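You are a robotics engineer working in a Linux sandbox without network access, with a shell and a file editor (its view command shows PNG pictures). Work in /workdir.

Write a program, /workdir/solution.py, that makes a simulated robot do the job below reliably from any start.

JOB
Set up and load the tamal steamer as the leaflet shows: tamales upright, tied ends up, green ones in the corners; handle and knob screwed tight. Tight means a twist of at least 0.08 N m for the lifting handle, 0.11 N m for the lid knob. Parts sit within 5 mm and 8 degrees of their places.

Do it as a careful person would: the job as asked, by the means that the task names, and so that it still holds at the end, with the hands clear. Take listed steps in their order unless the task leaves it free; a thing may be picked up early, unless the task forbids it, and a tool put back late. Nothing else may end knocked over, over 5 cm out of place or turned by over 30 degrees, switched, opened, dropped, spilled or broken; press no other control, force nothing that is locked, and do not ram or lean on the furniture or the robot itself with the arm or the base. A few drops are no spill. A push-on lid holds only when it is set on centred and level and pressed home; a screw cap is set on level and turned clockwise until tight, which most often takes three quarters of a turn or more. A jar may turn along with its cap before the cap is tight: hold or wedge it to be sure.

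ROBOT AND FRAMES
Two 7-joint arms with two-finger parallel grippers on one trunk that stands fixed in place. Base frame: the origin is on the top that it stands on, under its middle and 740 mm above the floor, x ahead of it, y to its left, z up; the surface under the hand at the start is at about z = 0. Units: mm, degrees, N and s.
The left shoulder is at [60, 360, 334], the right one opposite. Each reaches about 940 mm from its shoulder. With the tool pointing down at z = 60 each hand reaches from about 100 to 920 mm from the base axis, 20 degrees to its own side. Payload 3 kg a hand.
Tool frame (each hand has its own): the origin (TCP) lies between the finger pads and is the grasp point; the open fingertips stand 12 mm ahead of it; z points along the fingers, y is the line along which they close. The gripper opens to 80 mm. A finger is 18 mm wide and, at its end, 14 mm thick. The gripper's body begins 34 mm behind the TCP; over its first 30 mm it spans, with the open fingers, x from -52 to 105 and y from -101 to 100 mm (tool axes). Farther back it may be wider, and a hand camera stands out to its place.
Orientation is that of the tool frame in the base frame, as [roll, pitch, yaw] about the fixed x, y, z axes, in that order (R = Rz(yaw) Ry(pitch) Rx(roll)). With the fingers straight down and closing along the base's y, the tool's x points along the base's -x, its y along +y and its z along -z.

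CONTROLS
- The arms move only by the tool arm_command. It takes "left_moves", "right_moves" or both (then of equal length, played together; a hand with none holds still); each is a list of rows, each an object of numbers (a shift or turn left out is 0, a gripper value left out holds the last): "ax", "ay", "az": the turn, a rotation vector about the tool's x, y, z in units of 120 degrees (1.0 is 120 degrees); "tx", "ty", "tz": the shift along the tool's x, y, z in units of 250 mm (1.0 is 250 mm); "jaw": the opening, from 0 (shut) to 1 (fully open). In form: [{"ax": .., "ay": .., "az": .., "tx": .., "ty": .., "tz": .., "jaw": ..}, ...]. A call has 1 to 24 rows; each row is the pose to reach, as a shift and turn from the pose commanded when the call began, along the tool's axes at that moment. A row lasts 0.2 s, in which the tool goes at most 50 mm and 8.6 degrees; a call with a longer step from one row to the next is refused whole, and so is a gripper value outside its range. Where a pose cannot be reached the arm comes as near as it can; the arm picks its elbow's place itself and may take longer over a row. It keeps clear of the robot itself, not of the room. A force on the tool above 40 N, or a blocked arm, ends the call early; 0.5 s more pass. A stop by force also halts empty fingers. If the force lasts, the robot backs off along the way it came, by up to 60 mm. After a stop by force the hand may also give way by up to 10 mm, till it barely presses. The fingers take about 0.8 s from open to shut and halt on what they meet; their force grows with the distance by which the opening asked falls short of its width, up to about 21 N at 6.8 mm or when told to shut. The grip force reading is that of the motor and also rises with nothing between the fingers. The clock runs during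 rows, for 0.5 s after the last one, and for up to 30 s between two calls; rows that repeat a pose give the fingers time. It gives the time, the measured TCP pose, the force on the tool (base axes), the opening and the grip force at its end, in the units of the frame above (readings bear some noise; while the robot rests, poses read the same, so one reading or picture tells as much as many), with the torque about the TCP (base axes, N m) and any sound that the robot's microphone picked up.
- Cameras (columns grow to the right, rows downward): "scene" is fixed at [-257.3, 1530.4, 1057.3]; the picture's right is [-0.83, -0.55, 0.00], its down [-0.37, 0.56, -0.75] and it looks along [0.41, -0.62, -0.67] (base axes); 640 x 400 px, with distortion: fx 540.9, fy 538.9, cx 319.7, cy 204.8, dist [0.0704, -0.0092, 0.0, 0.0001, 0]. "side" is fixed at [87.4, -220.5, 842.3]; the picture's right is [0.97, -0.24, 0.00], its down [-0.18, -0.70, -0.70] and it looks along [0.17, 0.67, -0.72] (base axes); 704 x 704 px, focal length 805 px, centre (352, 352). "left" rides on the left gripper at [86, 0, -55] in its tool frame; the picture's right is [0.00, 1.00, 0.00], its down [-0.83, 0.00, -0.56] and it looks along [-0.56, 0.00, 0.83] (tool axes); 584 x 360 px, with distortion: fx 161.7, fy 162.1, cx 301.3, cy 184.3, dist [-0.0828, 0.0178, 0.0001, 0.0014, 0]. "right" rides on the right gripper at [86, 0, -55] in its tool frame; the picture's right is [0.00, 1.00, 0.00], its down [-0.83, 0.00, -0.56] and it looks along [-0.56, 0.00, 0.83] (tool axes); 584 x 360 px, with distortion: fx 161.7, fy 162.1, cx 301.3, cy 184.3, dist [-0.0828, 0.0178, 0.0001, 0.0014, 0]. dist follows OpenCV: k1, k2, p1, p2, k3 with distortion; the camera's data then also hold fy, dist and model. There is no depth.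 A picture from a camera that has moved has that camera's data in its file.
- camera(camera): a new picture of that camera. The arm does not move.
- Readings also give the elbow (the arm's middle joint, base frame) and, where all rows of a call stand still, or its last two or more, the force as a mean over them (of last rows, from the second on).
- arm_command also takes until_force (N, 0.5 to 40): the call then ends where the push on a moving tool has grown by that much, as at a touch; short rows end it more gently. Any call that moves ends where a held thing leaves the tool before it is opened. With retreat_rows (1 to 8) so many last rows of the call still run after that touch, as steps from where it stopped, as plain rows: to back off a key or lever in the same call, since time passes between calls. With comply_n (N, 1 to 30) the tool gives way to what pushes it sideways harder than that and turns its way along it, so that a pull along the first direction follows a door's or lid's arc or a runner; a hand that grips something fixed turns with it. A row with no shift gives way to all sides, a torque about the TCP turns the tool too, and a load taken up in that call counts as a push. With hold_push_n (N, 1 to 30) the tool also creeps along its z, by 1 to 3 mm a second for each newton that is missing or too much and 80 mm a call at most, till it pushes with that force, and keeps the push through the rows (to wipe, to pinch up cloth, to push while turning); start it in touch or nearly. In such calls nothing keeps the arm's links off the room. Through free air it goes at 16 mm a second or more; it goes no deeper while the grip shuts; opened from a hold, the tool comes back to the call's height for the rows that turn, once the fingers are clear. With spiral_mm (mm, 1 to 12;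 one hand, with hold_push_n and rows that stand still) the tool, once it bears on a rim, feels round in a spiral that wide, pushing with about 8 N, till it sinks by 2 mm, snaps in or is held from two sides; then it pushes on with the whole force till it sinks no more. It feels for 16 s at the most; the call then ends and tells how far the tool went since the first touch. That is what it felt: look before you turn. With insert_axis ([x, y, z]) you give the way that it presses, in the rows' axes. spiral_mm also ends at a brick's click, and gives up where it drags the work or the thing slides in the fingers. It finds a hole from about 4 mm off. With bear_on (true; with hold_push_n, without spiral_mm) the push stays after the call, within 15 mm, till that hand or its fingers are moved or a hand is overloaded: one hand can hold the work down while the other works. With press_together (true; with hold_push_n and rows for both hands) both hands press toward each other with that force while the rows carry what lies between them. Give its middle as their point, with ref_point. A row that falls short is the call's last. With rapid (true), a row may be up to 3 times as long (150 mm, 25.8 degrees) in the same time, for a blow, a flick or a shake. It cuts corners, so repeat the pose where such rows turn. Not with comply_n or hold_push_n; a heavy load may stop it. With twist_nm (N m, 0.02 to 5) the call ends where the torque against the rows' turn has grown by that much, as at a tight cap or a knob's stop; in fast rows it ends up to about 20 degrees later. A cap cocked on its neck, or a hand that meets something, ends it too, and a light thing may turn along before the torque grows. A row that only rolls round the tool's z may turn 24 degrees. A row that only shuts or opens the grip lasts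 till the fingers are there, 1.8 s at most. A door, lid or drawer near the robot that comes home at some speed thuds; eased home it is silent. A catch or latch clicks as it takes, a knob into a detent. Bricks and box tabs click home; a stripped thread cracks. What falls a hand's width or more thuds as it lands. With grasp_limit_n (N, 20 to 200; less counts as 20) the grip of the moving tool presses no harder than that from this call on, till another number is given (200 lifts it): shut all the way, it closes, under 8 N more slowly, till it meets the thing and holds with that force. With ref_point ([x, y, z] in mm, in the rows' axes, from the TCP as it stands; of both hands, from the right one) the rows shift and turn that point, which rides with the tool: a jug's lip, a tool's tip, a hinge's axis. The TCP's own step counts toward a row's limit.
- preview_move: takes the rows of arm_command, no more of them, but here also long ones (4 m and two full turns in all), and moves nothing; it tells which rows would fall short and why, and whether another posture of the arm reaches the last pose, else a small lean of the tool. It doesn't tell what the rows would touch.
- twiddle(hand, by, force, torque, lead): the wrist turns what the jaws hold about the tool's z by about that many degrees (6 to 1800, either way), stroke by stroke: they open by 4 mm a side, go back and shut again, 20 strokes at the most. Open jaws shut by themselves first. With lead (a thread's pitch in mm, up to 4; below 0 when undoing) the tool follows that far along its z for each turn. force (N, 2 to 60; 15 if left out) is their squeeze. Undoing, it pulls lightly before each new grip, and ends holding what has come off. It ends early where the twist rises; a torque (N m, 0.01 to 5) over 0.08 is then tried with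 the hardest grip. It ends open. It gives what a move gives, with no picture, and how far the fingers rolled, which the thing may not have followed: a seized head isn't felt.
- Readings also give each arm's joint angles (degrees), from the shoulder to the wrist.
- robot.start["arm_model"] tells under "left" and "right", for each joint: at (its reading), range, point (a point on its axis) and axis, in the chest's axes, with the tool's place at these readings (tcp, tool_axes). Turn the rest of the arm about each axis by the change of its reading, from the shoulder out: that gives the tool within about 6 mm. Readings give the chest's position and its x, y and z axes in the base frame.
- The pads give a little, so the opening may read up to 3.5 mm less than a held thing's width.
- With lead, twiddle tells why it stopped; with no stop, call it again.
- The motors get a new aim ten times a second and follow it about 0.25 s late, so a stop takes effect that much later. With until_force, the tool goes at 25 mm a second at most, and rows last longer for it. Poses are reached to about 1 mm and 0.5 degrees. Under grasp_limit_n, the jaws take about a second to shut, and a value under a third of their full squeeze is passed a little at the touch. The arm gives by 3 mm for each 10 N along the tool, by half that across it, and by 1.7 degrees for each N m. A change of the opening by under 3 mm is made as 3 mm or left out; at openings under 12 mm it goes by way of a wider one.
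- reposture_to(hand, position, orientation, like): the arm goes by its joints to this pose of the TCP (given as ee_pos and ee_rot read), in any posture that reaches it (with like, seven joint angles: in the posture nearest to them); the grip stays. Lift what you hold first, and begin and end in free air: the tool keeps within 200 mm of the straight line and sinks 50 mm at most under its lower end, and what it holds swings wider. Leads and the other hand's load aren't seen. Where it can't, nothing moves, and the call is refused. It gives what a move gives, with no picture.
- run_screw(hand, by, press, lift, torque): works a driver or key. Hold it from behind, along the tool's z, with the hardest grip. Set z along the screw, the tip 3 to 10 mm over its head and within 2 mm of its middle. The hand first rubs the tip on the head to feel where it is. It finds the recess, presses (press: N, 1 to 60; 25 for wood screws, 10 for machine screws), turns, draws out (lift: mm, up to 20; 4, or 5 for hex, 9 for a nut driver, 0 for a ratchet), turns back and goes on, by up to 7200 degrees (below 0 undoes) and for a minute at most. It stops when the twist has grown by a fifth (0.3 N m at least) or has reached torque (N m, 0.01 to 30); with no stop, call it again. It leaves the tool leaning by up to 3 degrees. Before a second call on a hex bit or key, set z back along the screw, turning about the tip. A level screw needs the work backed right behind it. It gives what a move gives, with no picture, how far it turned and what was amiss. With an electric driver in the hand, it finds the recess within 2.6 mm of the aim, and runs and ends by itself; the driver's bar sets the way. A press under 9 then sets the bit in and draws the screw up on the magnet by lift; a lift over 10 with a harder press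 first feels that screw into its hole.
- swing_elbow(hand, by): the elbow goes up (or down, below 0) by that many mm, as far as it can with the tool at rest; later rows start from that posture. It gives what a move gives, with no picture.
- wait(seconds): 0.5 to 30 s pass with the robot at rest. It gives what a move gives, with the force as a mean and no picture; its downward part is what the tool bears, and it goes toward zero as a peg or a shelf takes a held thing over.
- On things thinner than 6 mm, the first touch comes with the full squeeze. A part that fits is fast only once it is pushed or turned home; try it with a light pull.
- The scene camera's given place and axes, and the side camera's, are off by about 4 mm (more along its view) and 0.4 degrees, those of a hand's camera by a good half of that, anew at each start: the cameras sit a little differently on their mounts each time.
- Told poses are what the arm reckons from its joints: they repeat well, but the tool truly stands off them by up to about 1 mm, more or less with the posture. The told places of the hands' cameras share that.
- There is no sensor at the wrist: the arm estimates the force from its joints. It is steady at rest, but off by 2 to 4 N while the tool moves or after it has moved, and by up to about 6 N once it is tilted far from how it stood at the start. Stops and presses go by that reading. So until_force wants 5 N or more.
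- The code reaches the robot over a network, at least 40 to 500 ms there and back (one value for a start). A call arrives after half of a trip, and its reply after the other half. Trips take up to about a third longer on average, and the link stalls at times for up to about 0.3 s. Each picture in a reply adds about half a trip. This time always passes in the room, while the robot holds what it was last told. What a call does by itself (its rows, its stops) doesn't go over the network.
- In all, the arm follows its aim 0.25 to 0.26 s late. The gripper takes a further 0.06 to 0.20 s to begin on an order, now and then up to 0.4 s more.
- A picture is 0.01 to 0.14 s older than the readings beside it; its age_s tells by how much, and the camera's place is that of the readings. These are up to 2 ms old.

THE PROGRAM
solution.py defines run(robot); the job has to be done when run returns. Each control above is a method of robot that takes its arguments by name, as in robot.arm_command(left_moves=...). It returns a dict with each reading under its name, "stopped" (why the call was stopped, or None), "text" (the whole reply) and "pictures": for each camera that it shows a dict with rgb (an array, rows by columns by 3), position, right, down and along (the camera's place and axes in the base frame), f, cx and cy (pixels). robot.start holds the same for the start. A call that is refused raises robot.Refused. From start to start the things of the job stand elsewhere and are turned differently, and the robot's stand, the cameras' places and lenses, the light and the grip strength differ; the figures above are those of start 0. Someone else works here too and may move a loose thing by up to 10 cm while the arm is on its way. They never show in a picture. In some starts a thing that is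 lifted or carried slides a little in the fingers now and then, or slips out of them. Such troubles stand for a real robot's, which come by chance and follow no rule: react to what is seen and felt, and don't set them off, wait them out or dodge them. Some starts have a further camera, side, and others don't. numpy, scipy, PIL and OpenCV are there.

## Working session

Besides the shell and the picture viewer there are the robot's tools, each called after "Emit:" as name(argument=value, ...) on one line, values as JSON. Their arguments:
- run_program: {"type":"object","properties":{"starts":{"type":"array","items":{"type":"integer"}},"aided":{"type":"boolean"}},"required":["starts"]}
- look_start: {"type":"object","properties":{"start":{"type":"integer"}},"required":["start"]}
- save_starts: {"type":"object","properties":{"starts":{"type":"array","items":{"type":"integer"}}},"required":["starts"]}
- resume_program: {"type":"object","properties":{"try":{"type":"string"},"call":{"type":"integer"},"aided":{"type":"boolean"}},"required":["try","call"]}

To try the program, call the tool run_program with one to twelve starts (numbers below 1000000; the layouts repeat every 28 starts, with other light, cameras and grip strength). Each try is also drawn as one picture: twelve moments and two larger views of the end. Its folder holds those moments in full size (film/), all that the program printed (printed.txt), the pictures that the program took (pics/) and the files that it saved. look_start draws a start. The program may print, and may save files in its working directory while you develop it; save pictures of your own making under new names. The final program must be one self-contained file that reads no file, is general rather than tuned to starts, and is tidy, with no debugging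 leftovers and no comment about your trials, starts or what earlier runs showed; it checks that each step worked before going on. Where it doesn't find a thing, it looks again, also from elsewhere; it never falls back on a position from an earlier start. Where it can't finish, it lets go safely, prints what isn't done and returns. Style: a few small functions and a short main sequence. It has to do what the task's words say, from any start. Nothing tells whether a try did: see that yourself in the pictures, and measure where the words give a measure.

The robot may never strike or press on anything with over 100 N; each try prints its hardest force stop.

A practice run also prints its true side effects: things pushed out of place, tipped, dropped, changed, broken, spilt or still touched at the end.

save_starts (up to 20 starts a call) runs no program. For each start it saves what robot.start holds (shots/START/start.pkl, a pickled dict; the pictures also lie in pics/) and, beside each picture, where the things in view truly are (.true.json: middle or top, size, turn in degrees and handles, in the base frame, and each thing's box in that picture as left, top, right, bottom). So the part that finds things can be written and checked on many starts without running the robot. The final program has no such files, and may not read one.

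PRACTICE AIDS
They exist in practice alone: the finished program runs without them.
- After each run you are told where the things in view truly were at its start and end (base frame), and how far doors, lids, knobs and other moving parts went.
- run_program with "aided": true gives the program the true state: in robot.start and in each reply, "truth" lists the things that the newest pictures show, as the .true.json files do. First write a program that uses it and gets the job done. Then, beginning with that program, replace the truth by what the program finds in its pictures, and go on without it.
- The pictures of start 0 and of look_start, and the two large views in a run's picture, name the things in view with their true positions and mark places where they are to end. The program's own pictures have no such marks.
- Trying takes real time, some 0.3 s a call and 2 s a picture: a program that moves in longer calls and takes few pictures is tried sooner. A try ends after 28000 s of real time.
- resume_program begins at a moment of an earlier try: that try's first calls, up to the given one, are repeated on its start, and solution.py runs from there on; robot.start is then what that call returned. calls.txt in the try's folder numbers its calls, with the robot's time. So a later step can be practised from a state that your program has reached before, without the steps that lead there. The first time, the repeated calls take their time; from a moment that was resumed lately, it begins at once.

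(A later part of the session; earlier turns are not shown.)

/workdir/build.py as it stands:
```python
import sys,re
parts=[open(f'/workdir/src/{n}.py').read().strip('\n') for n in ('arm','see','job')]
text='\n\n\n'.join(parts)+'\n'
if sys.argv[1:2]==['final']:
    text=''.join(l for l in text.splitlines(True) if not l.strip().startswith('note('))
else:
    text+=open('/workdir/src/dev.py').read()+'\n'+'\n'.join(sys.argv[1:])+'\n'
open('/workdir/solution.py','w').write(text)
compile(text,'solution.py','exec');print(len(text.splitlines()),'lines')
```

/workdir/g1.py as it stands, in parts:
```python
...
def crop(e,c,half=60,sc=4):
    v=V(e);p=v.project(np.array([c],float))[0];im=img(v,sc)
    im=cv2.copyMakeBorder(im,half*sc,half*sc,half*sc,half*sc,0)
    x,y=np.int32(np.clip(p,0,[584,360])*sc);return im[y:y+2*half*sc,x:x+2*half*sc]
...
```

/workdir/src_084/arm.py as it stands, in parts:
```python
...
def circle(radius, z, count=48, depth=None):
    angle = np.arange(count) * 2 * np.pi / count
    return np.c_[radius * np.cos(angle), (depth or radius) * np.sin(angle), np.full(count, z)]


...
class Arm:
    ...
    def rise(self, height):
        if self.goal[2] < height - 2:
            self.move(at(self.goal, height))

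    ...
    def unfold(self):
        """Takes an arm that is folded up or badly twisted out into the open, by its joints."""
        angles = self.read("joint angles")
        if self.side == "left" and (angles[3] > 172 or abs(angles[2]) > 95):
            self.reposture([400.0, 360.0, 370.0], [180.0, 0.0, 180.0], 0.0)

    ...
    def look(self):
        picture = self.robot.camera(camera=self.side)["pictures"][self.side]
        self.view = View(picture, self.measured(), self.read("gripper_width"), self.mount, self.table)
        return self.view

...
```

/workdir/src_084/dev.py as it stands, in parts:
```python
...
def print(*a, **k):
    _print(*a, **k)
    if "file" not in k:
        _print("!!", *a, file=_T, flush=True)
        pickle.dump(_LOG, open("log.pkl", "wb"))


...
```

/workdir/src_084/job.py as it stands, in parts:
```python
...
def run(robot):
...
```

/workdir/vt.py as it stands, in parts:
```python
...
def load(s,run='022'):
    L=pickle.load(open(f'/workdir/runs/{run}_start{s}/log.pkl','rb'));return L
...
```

View /workdir/runs/084_start164/film.png

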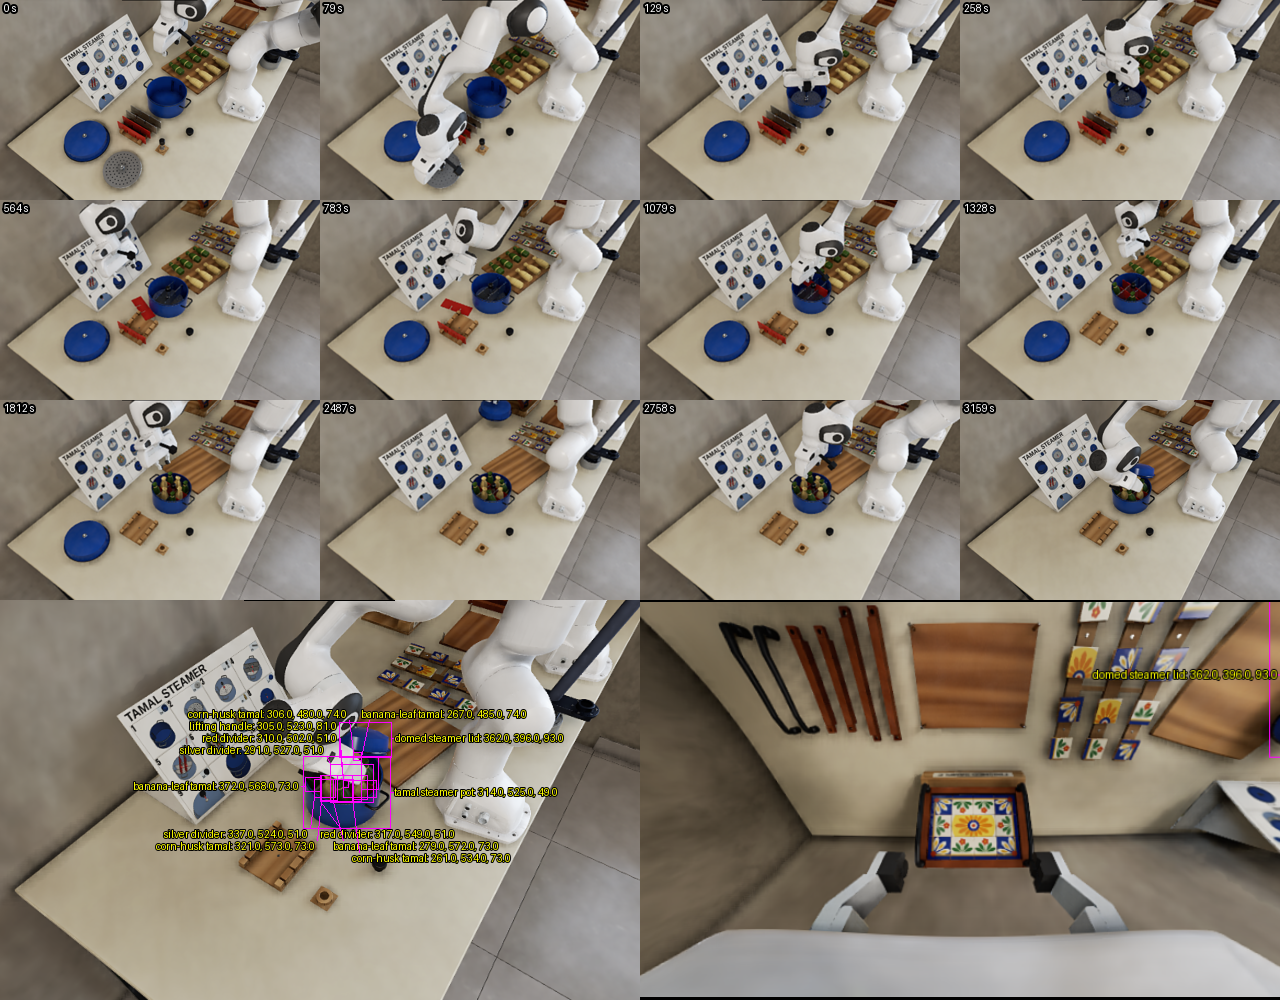

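```bash
cd /workdir; cat runs/084_start164/pics/010_left.json | head -c 900; echo; cat > pj.py <<'E'
import json,glob,sys,numpy as np
def pics(run):
    r,s=run.split('_');d=glob.glob(f'/workdir/runs/{int(r):03d}_start{s}')[0]
    cams=[l.split() for l in open(d+'/calls.txt') if 'camera' in l]
    fs=sorted(glob.glob(d+'/pics/*_left.json'))[1:]
    return [(f[:-5]+'.png',json.load(open(f)),c) for f,c in zip(fs,cams)],len(fs),len(cams)
if __name__=='__main__':
    P,a,b=pics(sys.argv[1]);print(a,b)
    print('; '.join(f"{k}:{c[0]}@{float(c[1]):.0f} {np.round(j['position']).astype(int).tolist()}".replace(', ',',') for k,(f,j,c) in enumerate(P) if int(sys.argv[2])<=k<int(sys.argv[3])))
E
python3 pj.py 84_164 0 400
```

```text
{"position": [273.1, 1033.3, 158.9], "right": [1.0, 0.0022, 0.0011], "down": [0.0012, -0.8277, 0.5611], "along": [0.0021, -0.5611, -0.8277], "f": 161.7, "cx": 301.3, "cy": 184.3, "fy": 162.1, "dist": [-0.0828, 0.0178, 0.0001, 0.0014, 0], "model": "radial", "age_s": 0.105}
331 331
0:5@10 [333,808,388]; 1:8@14 [273,1033,159]; 2:10@15 [275,1032,159]; 3:12@21 [275,861,160]; 4:14@24 [190,947,160]; 5:16@27 [274,947,214]; 6:20@37 [294,679,331]; 7:22@40 [320,442,329]; 8:24@46 [333,810,390]; 9:27@52 [343,786,249]; 10:31@58 [320,577,270]; 11:35@68 [321,795,399]; 12:38@74 [188,948,154]; 13:51@96 [319,576,269]; 14:54@103 [337,793,389]; 15:58@112 [198,696,170]; 16:81@151 [315,541,269]; 17:91@170 [488,271,354]; 18:98@186 [259,377,229]; 19:105@201 [259,307,230]; 20:112@216 [262,376,230]; 21:116@220 [253,367,229]; 22:128@240 [253,296,230]; 23:132@246 [526,168,123]; 24:145@269 [319,576,269]; 25:149@275 [459,67,231]; 26:160@295 [498,71,230]; 27:164@301 [497,0,230]; 28:175@317 [315,542,269]; 29:179@323 [322,789,411]; 30:182@328 [230,527,226]; 31:186@336 [398,935,179]; 32:188@340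 [399,932,264]; 33:190@342 [230,527,227]; 34:192@344 [399,933,180]; 35:194@346 [399,934,264]; 36:196@348 [229,527,226]; 37:198@350 [400,935,180]; 38:201@352 [400,935,264]; 39:212@406 [229,527,228]; 40:214@409 [400,936,179]; 41:216@411 [399,935,264]; 42:218@412 [373,496,167]; 43:220@414 [230,527,227]; 44:222@418 [400,936,179]; 45:225@420 [401,935,264]; 46:228@436 [229,528,226]; 47:230@440 [401,936,179]; 48:232@441 [399,937,264]; 49:234@443 [229,528,226]; 50:236@445 [398,937,180]; 51:238@446 [399,912,195]; 52:240@448 [378,957,214]; 53:243@450 [314,542,269]; 54:252@496 [339,790,402]; 55:254@498 [474,268,349]; 56:256@501 [374,496,166]; 57:258@503 [291,674,334]; 58:260@505 [325,281,382]; 59:262@506 [426,555,400]; 60:264@509 [432,886,391]; 61:267@513 [579,105,328]; 62:269@529 [368,381,331]; 63:271@532 [300,524,270]; 64:273@534 [521,403,269]; 65:275@536 [480,488,269]; 66:277@537 [423,544,269]; 67:279@539 [347,484,269]; 68:281@540 [347,390,269]; 69:284@544 [421,331,270]; 70:296@589 [479,316,270]; 71:298@590 [446,438,239]; 72:300@594 [661,48,268]; 73:302@596 [619,135,270]; 74:304@598 [556,138,269]; 75:306@600 [482,78,269]; 76:308@603 [482,-16,269]; 77:311@608 [526,-58,270]; 78:322@654 [619,-38,270]; 79:324@658 [581,31,239]; 80:326@660 [230,527,226]; 81:328@662 [499,66,180]; 82:330@664 [372,495,167]; 83:332@667 [497,66,264]; 84:335@672 [228,526,227]; 85:338@691 [498,67,179]; 86:340@692 [497,67,264]; 87:342@696 [230,527,227]; 88:344@697 [497,67,180]; 89:348@702 [497,68,264]; 90:350@704 [372,495,166]; 91:352@707 [229,527,227]; 92:355@712 [497,68,179]; 93:366@756 [495,68,264]; 94:368@758 [230,528,227]; 95:372@765 [495,68,179]; 96:376@771 [320,576,269]; 97:378@772 [496,70,264]; 98:380@775 [231,528,226]; 99:384@779 [494,69,179]; 100:389@785 [496,70,263]; 101:406@839 [229,527,226]; 102:408@841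 [496,70,180]; 103:410@844 [496,70,265]; 104:412@845 [320,513,269]; 105:414@847 [333,806,404]; 106:416@849 [485,264,364]; 107:418@851 [229,526,227]; 108:421@854 [494,73,180]; 109:540@1049 [495,70,264]; 110:545@1057 [229,528,225]; 111:563@1089 [319,576,269]; 112:567@1095 [495,72,179]; 113:580@1118 [496,72,265]; 114:583@1123 [229,526,226]; 115:585@1127 [497,72,179]; 116:587@1129 [497,73,266]; 117:595@1146 [341,701,217]; 118:603@1158 [230,526,226]; 119:605@1160 [495,73,180]; 120:607@1162 [496,48,195]; 121:622@1192 [476,93,214]; 122:626@1198 [329,534,270]; 123:628@1201 [550,102,269]; 124:630@1203 [508,188,270]; 125:638@1219 [450,244,270]; 126:646@1231 [376,185,269]; 127:648@1233 [376,90,270]; 128:650@1234 [450,30,269]; 129:662@1257 [508,16,269]; 130:667@1263 [475,137,239]; 131:671@1266 [660,48,269]; 132:675@1270 [619,134,269]; 133:678@1275 [556,139,269]; 134:680@1279 [482,78,269]; 135:682@1280 [482,-17,269]; 136:697@1311 [526,-58,270]; 137:700@1316 [619,-37,270]; 138:702@1320 [581,31,239]; 139:704@1323 [229,526,227]; 140:716@1343 [497,67,180]; 141:720@1348 [497,66,264]; 142:724@1352 [230,527,227]; 143:728@1355 [498,66,179]; 144:731@1360 [497,67,264]; 145:733@1363 [319,576,270]; 146:735@1365 [230,526,228]; 147:743@1381 [497,67,179]; 148:751@1394 [305,538,268]; 149:753@1396 [328,798,389]; 150:755@1398 [490,248,367]; 151:770@1428 [229,526,226]; 152:774@1436 [495,68,179]; 153:776@1440 [495,67,264]; 154:778@1442 [305,515,269]; 155:786@1458 [325,797,389]; 156:794@1470 [493,260,356]; 157:796@1472 [342,734,217]; 158:798@1475 [301,674,347]; 159:813@1504 [324,272,387]; 160:816@1509 [429,569,392]; 161:818@1514 [416,888,391]; 162:820@1516 [591,109,337]; 163:828@1531 [355,374,337]; 164:836@1543 [328,518,270]; 165:838@1545 [324,793,409]; 166:840@1547 [484,251,354]; 167:855@1576 [286,689,346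]; 168:859@1582 [336,275,374]; 169:861@1586 [427,554,402]; 170:863@1589 [419,874,402]; 171:871@1604 [586,109,335]; 172:879@1616 [372,371,350]; 173:881@1618 [320,540,269]; 174:883@1620 [319,576,269]; 175:896@1647 [341,769,217]; 176:900@1654 [320,575,270]; 177:902@1657 [341,769,218]; 178:904@1659 [471,266,355]; 179:912@1674 [472,595,268]; 180:920@1687 [466,716,269]; 181:922@1688 [374,736,269]; 182:924@1691 [299,676,269]; 183:939@1721 [298,582,269]; 184:943@1728 [373,523,269]; 185:945@1731 [466,544,269]; 186:947@1733 [398,630,240]; 187:956@1752 [534,712,270]; 188:958@1754 [476,768,269]; 189:960@1755 [401,710,269]; 190:968@1770 [401,613,269]; 191:976@1783 [477,554,269]; 192:978@1784 [535,540,269]; 193:980@1786 [466,625,239]; 194:995@1817 [503,614,269]; 195:998@1824 [496,736,269]; 196:1001@1828 [403,757,270]; 197:1005@1834 [329,698,269]; 198:1011@1841 [329,602,269]; 199:1028@1870 [404,543,270]; 200:1032@1875 [496,564,270]; 201:1038@1882 [426,650,239]; 202:1055@1912 [581,639,270]; 203:1059@1918 [540,723,269]; 204:1065@1925 [477,730,269]; 205:1082@1955 [402,670,269]; 206:1086@1961 [402,573,269]; 207:1092@1968 [477,514,269]; 208:1109@1998 [540,554,269]; 209:1113@2003 [502,622,239]; 210:1119@2011 [504,615,269]; 211:1136@2040 [498,736,270]; 212:1140@2046 [404,757,269]; 213:1146@2053 [330,698,270]; 214:1159@2071 [331,602,269]; 215:1163@2076 [406,543,270]; 216:1165@2078 [498,564,269]; 217:1169@2082 [429,649,239]; 218:1174@2088 [536,666,269]; 219:1179@2098 [495,752,270]; 220:1181@2103 [438,808,269]; 221:1183@2107 [363,749,269]; 222:1185@2110 [363,654,270]; 223:1187@2113 [437,595,270]; 224:1189@2117 [496,580,270]; 225:1192@2124 [461,701,239]; 226:1195@2128 [524,745,269]; 227:1199@2136 [466,800,269]; 228:1201@2142 [392,742,269]; 229:1203@2145 [390,646,269]; 230:1205@2148 [464,588,269];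 231:1207@2150 [523,573,269]; 232:1209@2152 [491,694,239]; 233:1211@2154 [508,621,269]; 234:1213@2157 [466,707,269]; 235:1216@2161 [409,764,269]; 236:1234@2210 [333,704,270]; 237:1236@2212 [334,609,270]; 238:1238@2214 [409,549,270]; 239:1240@2216 [466,535,270]; 240:1242@2218 [432,656,239]; 241:1244@2221 [554,682,269]; 242:1246@2224 [543,749,270]; 243:1249@2227 [449,770,270]; 244:1254@2251 [374,712,269]; 245:1259@2260 [374,617,270]; 246:1265@2267 [449,558,269]; 247:1285@2301 [543,577,269]; 248:1290@2310 [474,664,239]; 249:1296@2318 [660,49,270]; 250:1317@2352 [618,135,269]; 251:1322@2361 [556,139,270]; 252:1328@2369 [482,79,269]; 253:1348@2404 [482,-17,268]; 254:1353@2412 [526,-59,269]; 255:1359@2419 [619,-37,269]; 256:1379@2452 [581,32,239]; 257:1384@2460 [305,558,269]; 258:1390@2468 [341,769,217]; 259:1411@2502 [321,513,269]; 260:1416@2511 [342,803,217]; 261:1422@2519 [315,542,269]; 262:1442@2553 [482,259,368]; 263:1447@2560 [348,141,230]; 264:1453@2567 [348,71,230]; 265:1474@2602 [526,168,122]; 266:1477@2609 [460,66,230]; 267:1479@2614 [498,70,229]; 268:1482@2618 [497,0,230]; 269:1487@2627 [315,542,269]; 270:1493@2634 [491,261,353]; 271:1514@2671 [361,206,230]; 272:1519@2680 [361,136,229]; 273:1525@2687 [525,167,123]; 274:1545@2723 [458,66,230]; 275:1550@2731 [498,71,230]; 276:1556@2739 [497,1,230]; 277:1570@2760 [315,542,268]; 278:1575@2768 [370,528,280]; 279:1577@2769 [287,574,279]; 280:1581@2774 [287,480,280]; 281:1587@2782 [481,254,366]; 282:1590@2790 [499,70,230]; 283:1592@2792 [499,0,231]; 284:1594@2795 [300,525,269]; 285:1596@2798 [482,252,349]; 286:1598@2799 [377,278,230]; 287:1600@2801 [377,208,230]; 288:1602@2804 [314,542,269]; 289:1605@2809 [369,528,279]; 290:1623@2861 [287,575,279]; 291:1625@2863 [287,480,279]; 292:1627@2866 [477,258,360]; 293:1629@2867 [345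,234,231]; 294:1631@2869 [345,163,231]; 295:1633@2871 [526,168,122]; 296:1635@2873 [459,65,230]; 297:1638@2877 [500,70,230]; 298:1643@2898 [500,0,230]; 299:1648@2906 [300,525,269]; 300:1654@2914 [482,266,356]; 301:1674@2948 [391,344,230]; 302:1679@2958 [391,274,230]; 303:1685@2965 [527,168,122]; 304:1705@2997 [459,67,230]; 305:1710@3005 [497,71,230]; 306:1721@3021 [497,0,230]; 307:1724@3028 [315,542,269]; 308:1726@3032 [480,263,363]; 309:1729@3036 [253,162,230]; 310:1734@3045 [254,92,230]; 311:1740@3053 [526,168,122]; 312:1747@3064 [458,66,230]; 313:1750@3071 [497,70,230]; 314:1753@3076 [496,-1,230]; 315:1756@3081 [315,542,269]; 316:1758@3085 [471,255,350]; 317:1760@3088 [254,238,232]; 318:1762@3091 [254,167,232]; 319:1765@3099 [526,168,123]; 320:1768@3103 [460,66,230]; 321:1772@3111 [498,70,230]; 322:1775@3118 [498,-1,230]; 323:1777@3123 [315,542,269]; 324:1779@3128 [479,253,366]; 325:1781@3132 [254,302,230]; 326:1783@3135 [254,232,230]; 327:1785@3138 [526,168,123]; 328:1788@3146 [459,65,230]; 329:1791@3151 [497,70,230]; 330:1795@3158 [497,0,230]
```

```bash
cd /workdir; cat > pj.py <<'E'
import json,glob,sys,os,numpy as np,cv2
def pics(run):
    r,s=run.split('_');d=glob.glob(f'/workdir/runs/{int(r):03d}_start{s}')[0]
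    T={int(l.split()[0]):float(l.split()[1]) for l in open(d+'/calls.txt') if l[0].isdigit()}
    out={}
    for f in glob.glob(d+'/pics/*_left.json'):
        n=int(os.path.basename(f).split('_')[0]); out[n]=(f[:-5]+'.png',json.load(open(f)),T.get(n,0))
    return dict(sorted(out.items()))
def sheet(run,ns,crop=None,cols=3,scale=1.0):
    P=pics(run);t=[]
    for n in ns:
        im=cv2.imread(P[n][0])
        if crop: im=im[crop[1]:crop[3],crop[0]:crop[2]]
        im=cv2.resize(im,None,fx=scale,fy=scale,interpolation=cv2.INTER_CUBIC);cv2.putText(im,f'{n} {P[n][2]:.0f}s',(2,14),0,0.5,(255,255,255),1);t.append(im)
    t+=[0*t[0]]*(-len(t)%cols)
    cv2.imwrite('/workdir/v/a.png',np.vstack([np.hstack(t[i:i+cols]) for i in range(0,len(t),cols)]))
if __name__=='__main__':
    P=pics(sys.argv[1])
    print('; '.join(f"{n}@{t:.0f} {np.round(j['position']).astype(int).tolist()}".replace(', ',',') for n,(f,j,t) in P.items() if int(sys.argv[2])<=t<int(sys.argv[3])))
E
ls runs/084_start164/pics | tail -3; python3 - <<'E'
from pj import *
P=pics('84_164')
print([(n,round(t),np.round(j['position']).astype(int).tolist()[:2]) for n,(f,j,t) in P.items() if abs(j['position'][2]-269.5)<2 and abs(j['position'][0]-316)<22 and abs(j['position'][1]-545)<40])
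E
```

```text
986_left.png
988_left.json
988_left.png
[(40, 76, [320, 577]), (66, 125, [319, 576]), (103, 199, [319, 576]), (145, 269, [320, 576]), (158, 294, [319, 576]), (177, 321, [319, 576]), (194, 346, [319, 576]), (210, 400, [320, 575]), (231, 441, [298, 582]), (595, 1146, [305, 558]), (619, 1187, [321, 513]), (636, 1216, [315, 542]), (679, 1278, [315, 542]), (720, 1348, [315, 542]), (756, 1402, [300, 525]), (776, 1440, [314, 542]), (831, 1535, [300, 525]), (875, 1610, [315, 542]), (918, 1682, [315, 542]), (960, 1755, [315, 542]), (1003, 1832, [315, 541]), (1061, 1921, [315, 542]), (1242, 2218, [314, 542]), (1268, 2273, [300, 524]), (1546, 2725, [320, 513]), (1661, 2925, [329, 534]), (1796, 0, [305, 538]), (1823, 0, [305, 515]), (1848, 0, [328, 518]), (1871, 0, [320, 540])]
```

```bash
cd /workdir; python3 - <<'E'
from pj import *
sheet('84_164',[194,210,595,619,636,776,1061,1242,1268],crop=(190,75,412,297),cols=3,scale=1.8)
E
```

```text
(no output)
```

View /workdir/v/a.png

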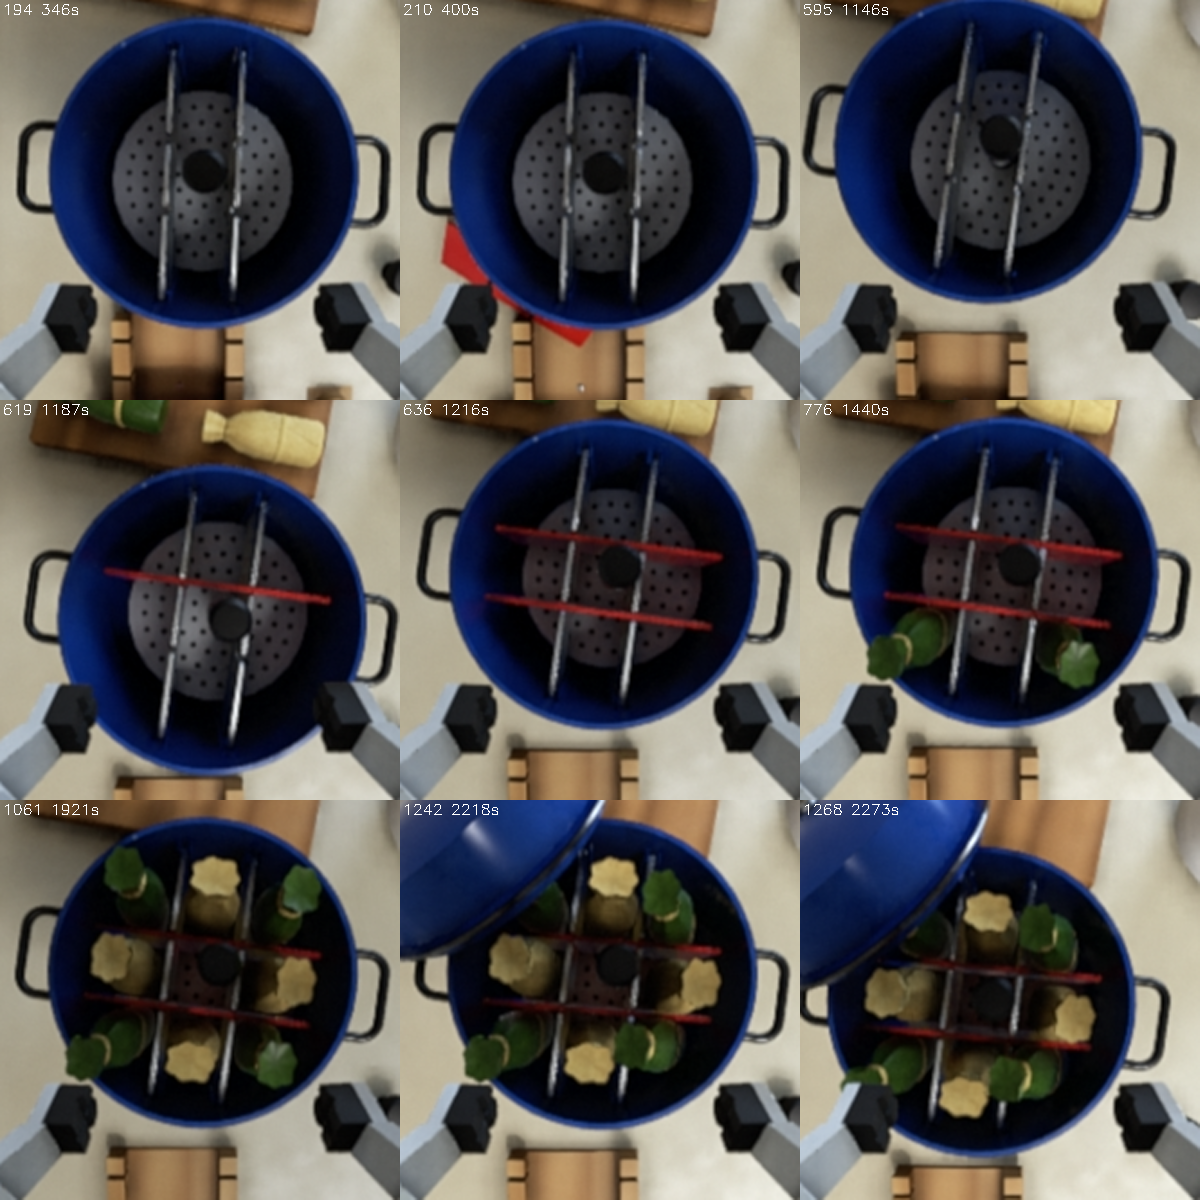

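```bash
cd /workdir; python3 pj.py 84_164 400 1150 | fold -w 4000; awk '$2>=400 && $2<=1150 && $4!="camera"{printf "%s@%d%s ", $1,$2,($4=="arm_command"?"":$4)}' runs/084_start164/calls.txt | cut -c1-1500; ls runs/084_start164/film
```

```text
210@400 [320,575,270]; 214@409 [341,769,218]; 218@412 [471,266,355]; 222@418 [472,595,268]; 224@420 [466,716,269]; 227@436 [374,736,269]; 229@439 [299,676,269]; 231@441 [298,582,269]; 233@443 [373,523,269]; 235@444 [466,544,269]; 238@446 [398,630,240]; 251@495 [534,712,270]; 253@498 [476,768,269]; 255@501 [401,710,269]; 257@503 [401,613,269]; 259@504 [477,554,269]; 261@506 [535,540,269]; 264@509 [466,625,239]; 268@529 [503,614,269]; 270@532 [496,736,269]; 272@534 [403,757,270]; 274@535 [329,698,269]; 276@537 [329,602,269]; 278@538 [404,543,270]; 280@540 [496,564,270]; 283@543 [426,650,239]; 293@582 [581,639,270]; 295@588 [540,723,269]; 297@590 [477,730,269]; 300@594 [402,670,269]; 302@596 [402,573,269]; 304@598 [477,514,269]; 306@600 [540,554,269]; 309@607 [502,622,239]; 311@608 [504,615,269]; 314@638 [498,736,270]; 316@643 [404,757,269]; 318@649 [330,698,270]; 320@652 [331,602,269]; 322@654 [406,543,270]; 324@658 [498,564,269]; 327@661 [429,649,239]; 340@692 [536,666,269]; 342@696 [495,752,270]; 345@699 [438,808,269]; 347@702 [363,749,269]; 349@704 [363,654,270]; 351@707 [437,595,270]; 353@710 [496,580,270]; 356@734 [461,701,239]; 368@758 [524,745,269]; 370@763 [466,800,269]; 372@765 [392,742,269]; 374@769 [390,646,269]; 376@771 [464,588,269]; 379@775 [523,573,269]; 382@778 [491,694,239]; 385@781 [508,621,269]; 387@783 [466,707,269]; 389@785 [409,764,269]; 391@808 [333,704,270]; 395@817 [334,609,270]; 398@827 [409,549,270]; 400@831 [466,535,270]; 403@834 [432,656,239]; 415@849 [554,682,269]; 417@851 [543,749,270]; 421@854 [449,770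,270]; 425@883 [374,712,269]; 427@887 [374,617,270]; 429@892 [449,558,269]; 433@900 [543,577,269]; 439@912 [474,664,239]; 457@936 [660,49,270]; 459@938 [618,135,269]; 461@941 [556,139,270]; 463@943 [482,79,269]; 465@945 [482,-17,268]; 467@947 [526,-59,269]; 469@950 [619,-37,269]; 472@953 [581,32,239]; 595@1146 [305,558,269]
210@400 211@405 213@408 215@410 217@412 219@413 221@417 223@419 224@420 226@435 227@436 229@439 231@441 233@442 235@444 237@446 239@447 241@449 242@450 244@477 245@480 246@481 247@486 248@487 249@489 250@490 251@495 253@497 255@501 257@502 259@504 261@506 263@508 265@511 266@512 268@528 270@532 272@533 274@535 276@536 278@538 280@540 282@542 283@543 285@564 286@567 287@569 288@571 289@573 290@578 291@579 292@580 293@581 294@587 295@588 297@590 299@594 301@595 303@597 305@599 307@603 309@607 310@608 312@631 313@636 314@638 315@641 316@642 317@648 318@649 319@650 320@651 321@654 323@657 325@659 327@661 329@663 331@667 333@670 334@672 336@687 337@690 339@692 341@695 343@697 345@698 346@700reposture_to 347@701 349@703 351@707 353@710 354@711 356@733 357@738 358@740 359@743 360@744 361@750 362@751 363@752 364@753 365@755 367@758 369@759 370@763reposture_to 371@764 373@766 374@769reposture_to 375@770 377@772 379@774 381@776 382@777reposture_to 383@779 385@780 386@781reposture_to 387@783 388@784 390@804 391@808 392@809 393@814 394@815 395@817 396@819 397@821 398@827 399@828 400@830 401@831 402@833 403@834 404@836reposture_to 405@839 407@840 409@843 411@844 413@846 415@849 417@850 419@853 420@854 422@873 423@875 424@879 425@883 426@885 427@887 428@890 429@891 430@893 431@895 432@897 433@900 434@904 435@906 436@907 437@909 438@910 439@911 440@913 441@914 442@915 443@918 444@920 445@923 446@924 447@925 448@926 449@927 450@928 451@929 452@930 453@932 454@933 455@934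 456@935 457@936 458@
00_0s.png
01_79s.png
02_129s.png
03_258s.png
04_564s.png
05_783s.png
06_1079s.png
07_1328s.png
08_1812s.png
09_2487s.png
10_2758s.png
11_3159s.png
```

```bash
cd /workdir; python3 - <<'E'
from pj import *
P=pics('84_164')
def rect(n,c=(380,620,40),half=210,pitch=1.05):
    f,j,t=P[n];im=cv2.imread(f)
    tk=np.arange(-half,half,pitch);X,Y=np.meshgrid(tk,tk,indexing='ij');pts=np.stack([c[0]-X,c[1]-Y,0*X+c[2]],-1)
    R=np.array([j['right'],j['down'],j['along']]);s=(pts-j['position'])@R.T;x,y=s[...,0]/s[...,2],s[...,1]/s[...,2];rr=x*x+y*y;g=1+rr*(j['dist'][0]+rr*j['dist'][1])
    o=cv2.remap(im,np.float32(x*g*j['f']+j['cx']),np.float32(y*g*j['fy']+j['cy']),cv2.INTER_LINEAR)
    cv2.circle(o,(int((c[1]-559+half)/pitch),int((c[0]-318+half)/pitch)),int(92/pitch),(0,255,255),1)
    cv2.putText(o,str(n),(2,14),0,0.5,(255,255,255),1);return o
t=[rect(n,(380,620,5)) for n in (238,264,283,309,327,356,382,403,439)]
cv2.imwrite('v/a.png',np.vstack([np.hstack(t[i:i+3]) for i in (0,3,6)]))
E
```

```text
(no output)
```

View /workdir/v/a.png

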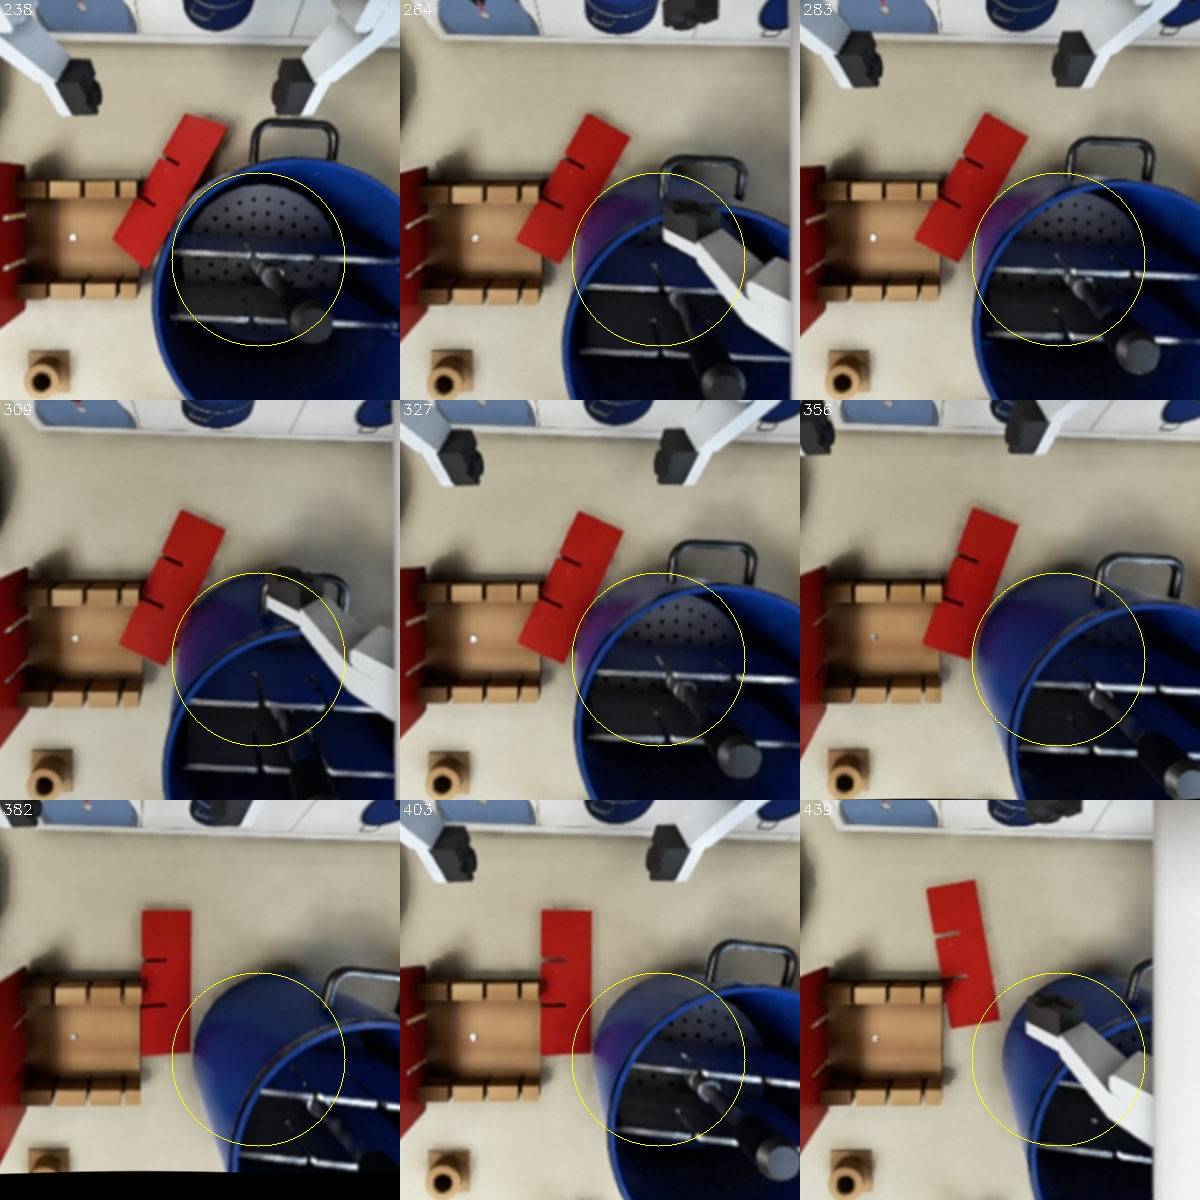

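```bash
cd /workdir; python3 pj.py 84_161 0 260; awk '$2>=50 && $2<=215 && $4!="camera"{printf "%s@%d%s ", $1,$2,($4=="arm_command"?"":$4)}' runs/084_start161/calls.txt | cut -c1-900; python3 - <<'E'
from pj import *
P=pics('84_161')
ns=[n for n,(f,j,t) in P.items() if 20<t<230 and j['position'][1]<720 and j['position'][2]>240][:6]
sheet('84_161',ns,cols=2)
E
```

```text
0@0 [-17,779,339]; 5@10 [330,807,395]; 8@12 [331,1051,160]; 10@18 [330,1051,160]; 13@21 [330,879,159]; 15@22 [245,966,160]; 17@26 [331,965,214]; 21@35 [300,682,348]; 24@39 [290,415,330]; 27@45 [333,809,411]; 29@47 [470,250,355]; 32@49 [292,680,341]; 35@53 [331,790,249]; 37@54 [330,764,264]; 40@61 [338,760,264]; 45@68 [290,550,269]; 49@75 [325,805,399]; 53@84 [242,969,154]; 79@129 [287,548,269]; 83@134 [326,807,391]; 88@142 [197,694,169]; 118@204 [311,516,269]; 130@225 [348,421,165]; 138@239 [348,420,166]; 146@252 [349,420,166]; 783@0 [309,515,330]
34@50 35@53 36@54 38@55 39@60 41@64 42@66 44@67 45@68 46@69 47@70 48@72 49@74 50@75 51@80 52@82reposture_to 53@83 54@87 55@88 56@89 57@91 58@92 59@94 60@95 61@97reposture_to 62@100 63@101 65@102 66@108 68@114 69@114 70@115 72@117 73@117 74@119 75@121 76@123 77@125 78@126 79@129 80@129 81@130 82@131 83@133 84@134 85@136 86@137 87@141 88@142 89@143 90@148 91@150 92@151 93@153reposture_to 94@155 95@156 97@157 98@159 99@161 100@162 101@165 102@166 103@167 104@173 105@175 107@176 108@181 109@182 110@183 111@188 112@190 114@192 115@196 116@197 117@198 118@203 119@205 121@206 122@210 123@211 124@212 
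```

View /workdir/v/a.png

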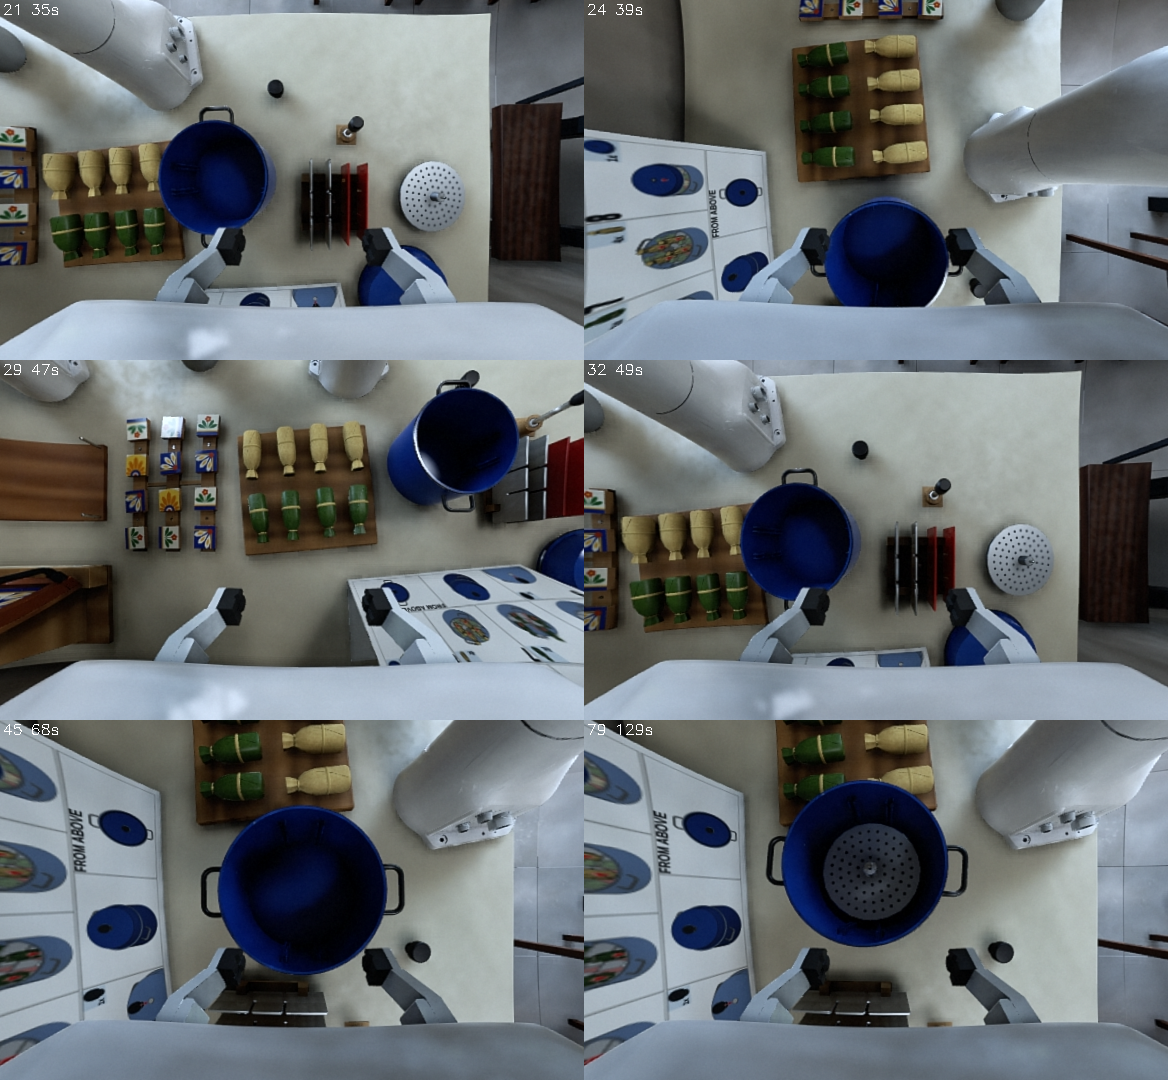

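```bash
cd /workdir; awk '$2>=66 && $2<=135{printf "%s@%d%s ", $1,$2,($4=="arm_command"?"":$4)}' runs/084_start161/calls.txt; echo; cat exp/base.py; ls exp | tail -3; for r in 70_133 59_105; do echo == $r; d=$(ls -d runs/0${r%_*}_start${r#*_}); awk '/^== the rack/{f=1} /^== the lifting/{exit} f' $d/trace.txt | cut -c1-150; done
```

```text
42@66 43@66camera 44@67 45@68 46@69 47@70 48@72 49@74 50@75 51@80 52@82reposture_to 53@83 54@87 55@88 56@89 57@91 58@92 59@94 60@95 61@97reposture_to 62@100 63@101 64@101camera 65@102 66@108 67@108camera 68@114 69@114 70@115 71@116camera 72@117 73@117 74@119 75@121 76@123 77@125 78@126 79@129 80@129 81@130 82@131 83@133 84@134 
def new_site(robot):
    site = SimpleNamespace(helper=Arm(robot, "right"), pot=None, leaflet=None, socket=None, stand=None, spot=None, lid=None, board=None, dividers=None, cells=[], tried=[], aimed=[], home=set())
    park(site.helper); return site
def drop_once(rng, rise=0.4, hi=0.9):
    plain, f, early = Arm.send, rng.uniform(0, hi), rng.uniform() < rise
    def send(self, rows, **o):
        if self.taken_at and len(rows) > 2 and (early or self.goal[2] > 200):
            Arm.send = plain
            k = len(rows) - 2 if early else int(f * len(rows))
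            rows[k]["jaw"] = min(1, (self.read("gripper_width") + 12) / 80)
            plain(self, rows[:k + 2], **o); self.adopt(); self.taken_at = None; self.let_go = self.goal
            raise Trouble("let go on purpose")
        return plain(self, rows, **o)
    Arm.send = send
def seed(robot):
    return np.random.default_rng(int(abs(robot.start["pictures"]["scene"]["position"][0]) * 100))
e7.py
e8.py
e9.py
== 70_133
== the rack {}
50 l travel<look_down n1 291.1,592.2,210.6 y90 l34 F -1.0,0.3,-1.9 T 0.21 w 80.0 0.1 q -25,-12,-30,149,14,70,28
56 l travel<look_down n24 330.1,759.4,306.4 y-90 l34 F -1.0,-1.5,-1.1 T -0.07 w 80.0 0.0 q -18,-21,-35,148,-61,36,-97
   look 12
60 l travel<close_in n13 328.9,967.7,210.0 y0 l-0 F 0.0,-0.3,1.0 T 0.12 w 39.9 0.0 q -34,33,-37,98,23,57,-80
61 l travel<close_in n3 328.6,967.0,100.1 y0 l-0 F -0.4,1.2,0.3 T 0.23 w 39.9 0.0 q -39,42,-31,99,29,46,-84
   look 13
   # close [329.74, 967.13, 20.2, 80.36]
62 l jaws<take n1 328.2,966.7,99.7 y0 l-0 F -0.8,0.4,-0.1 T 0.21 w 25.0 0.1 q -39,42,-31,100,29,46,-84
63 l travel<take n1 329.9,967.7,76.6 y0 l0 F 1.6,1.1,0.0 T 0.13 w 25.0 0.1 q -39,45,-30,99,30,44,-84
65 l lower<reach_round n5 329.6,966.9,54.3 y0 l0 F 0.7,-0.2,-0.3 T 0.06 w 25.0 0.1 q -40,47,-29,98,31,43,-84
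66 l jaws<take n1 329.8,966.7,54.7 y0 l-0 F 0.7,0.4,0.5 T 0.33 w 5.0 21.1 q -40,47,-28,98,31,43,-84
67 l travel<seat n4 329.6,966.4,209.1 y-0 l-0 F -0.7,-0.6,-1.8 T 0.13 w 5.2 20.8 q -35,33,-36,98,23,57,-80
70 l travel<seat n11 290.1,535.4,209.8 y-0 l-0 F -0.5,-0.4,-1.7 T 0.18 w 5.2 21.2 q -19,-39,-23,172,-20,46,-23
71 l travel<seat n2 290.8,535.4,165.7 y-0 l-0 F -0.2,0.1,0.0 T 0.19 w 5.2 21.2 q -9,-32,-38,174,-33,38,-15
76 l lower<seat n20 289.9,535.3,70.3 y0 l-0 F 0.7,-0.6,0.0 T 0.35 w 5.2 20.7 q 43,-3,-88,174,-22,7,-22
77 l jaws<release n1 290.3,535.6,70.2 y-0 l-0 F 0.0,-0.4,0.3 T 0.25 w 21.2 0.0 q 44,-2,-88,174,-21,7,-23
80 l straighten_elbow<look_down n6 289.9,535.9,273.1 y0 l-0 F -0.6,0.8,-0.2 T 0.06 w 21.2 0.0 q 2,-57,-40,165,-36,68,-8
85 l travel<look_down n13 290.4,591.1,210.6 y90 l34 F -1.1,0.5,-0.2 T 0.16 w 79.6 0.1 q -54,-10,-2,148,19,72,24
86 l travel<look_down n1 290.5,591.0,175.8 y90 l34 F 0.2,-0.7,0.2 T 0.04 w 79.6 0.0 q -53,-6,-2,150,20,66,22
   look 14
   # pot [290.19, 535.54, 0.0, 1.07]
   # rack [289.77, 536.94, 24.4, 79.79]
== 59_105
== the rack {}
62 l travel<look_down n1 293.2,590.5,210.3 y90 l34 F 0.5,-0.8,0.2 T -0.21 w 80.0 0.0 q -26,-12,-29,149,15,70,28
68 l travel<look_down n24 331.3,759.7,305.7 y-90 l34 F -0.6,-0.1,2.2 T -0.04 w 80.0 0.0 q -19,-21,-34,148,-61,36,-97
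   look 11
73 l travel<close_in n13 329.5,965.5,208.6 y0 l0 F 3.1,-0.2,0.9 T 0.12 w 40.0 0.0 q -36,32,-35,99,22,56,-79
74 l travel<close_in n3 329.3,965.6,99.6 y-0 l0 F 1.4,-0.1,1.6 T 0.0 w 40.0 0.0 q -38,42,-31,100,28,46,-83
   look 12
   # close [330.02, 964.75, 20.2, 81.15]
77 l jaws<take n1 329.1,965.3,99.6 y-0 l0 F 1.3,0.0,1.4 T -0.03 w 25.1 0.1 q -38,42,-31,100,28,46,-83
78 l travel<take n1 330.4,964.6,77.1 y-0 l0 F 1.3,0.4,1.9 T 0.04 w 25.1 0.0 q -39,44,-30,99,30,44,-84
80 l lower<reach_round n5 329.5,964.4,54.3 y-0 l0 F 1.6,-1.4,4.3 T 0.13 w 25.1 0.0 q -40,47,-28,99,31,42,-84
82 l jaws<take n1 329.6,964.4,54.8 y-0 l0 F 1.4,-1.5,4.5 T 0.15 w 4.8 22.1 q -40,47,-28,99,31,42,-84
84 l travel<seat n4 329.4,964.7,210.7 y-0 l0 F 1.3,-0.7,0.3 T 0.04 w 5.0 21.8 q -35,32,-36,99,22,56,-80
87 l travel<seat n11 291.1,533.4,210.3 y0 l-0 F 0.6,-0.1,-1.5 T -0.01 w 5.0 22.0 q -19,-39,-22,173,-20,46,-23
89 l travel<seat n2 291.3,533.1,165.6 y0 l-0 F 1.5,-0.2,0.8 T 0.09 w 5.0 22.1 q -8,-32,-39,174,-34,38,-14
94 l lower<seat n20 291.7,534.0,70.8 y0 l-0 F 1.7,-1.8,0.3 T 0.16 w 5.0 21.6 q 43,-3,-87,174,-24,7,-21
95 l jaws<release n1 291.4,533.7,70.6 y0 l-0 F 1.2,-1.7,1.6 T 0.15 w 20.8 0.0 q 43,-3,-87,174,-24,7,-21
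98 l straighten_elbow<look_down n6 291.3,533.2,273.2 y0 l-0 F 1.2,-0.6,0.7 T 0.03 w 20.8 0.0 q 3,-57,-40,165,-36,69,-7
104 l travel<look_down n13 291.1,589.3,209.8 y90 l34 F -0.2,-2.0,1.2 T -0.02 w 80.0 0.1 q -56,-10,1,149,20,72,23
105 l travel<look_down n1 290.6,588.5,175.8 y90 l34 F -0.2,-0.8,1.7 T -0.08 w 80.0 0.0 q -55,-6,1,150,21,66,22
   look 13
   # pot [290.58, 533.44, 0.0, 1.7]
   # rack [291.92, 531.67, 24.4, 79.29]
```

```bash
cd /workdir; cat > exp/e90.py <<'E'
def run(robot):
    print(robot.start["text"][:900])
    arm = Arm(robot, "left")
    try:
        arm.rise(235)
    except Trouble as t:
        print("rise:", t)
    print(arm.reply["text"][:600])
    arm.unfold()
    print(arm.reply["text"][:400])
    arm.look()
E
python3 build.py "$(cat exp/base.py exp/e90.py)"
```

```text
1725 lines
```

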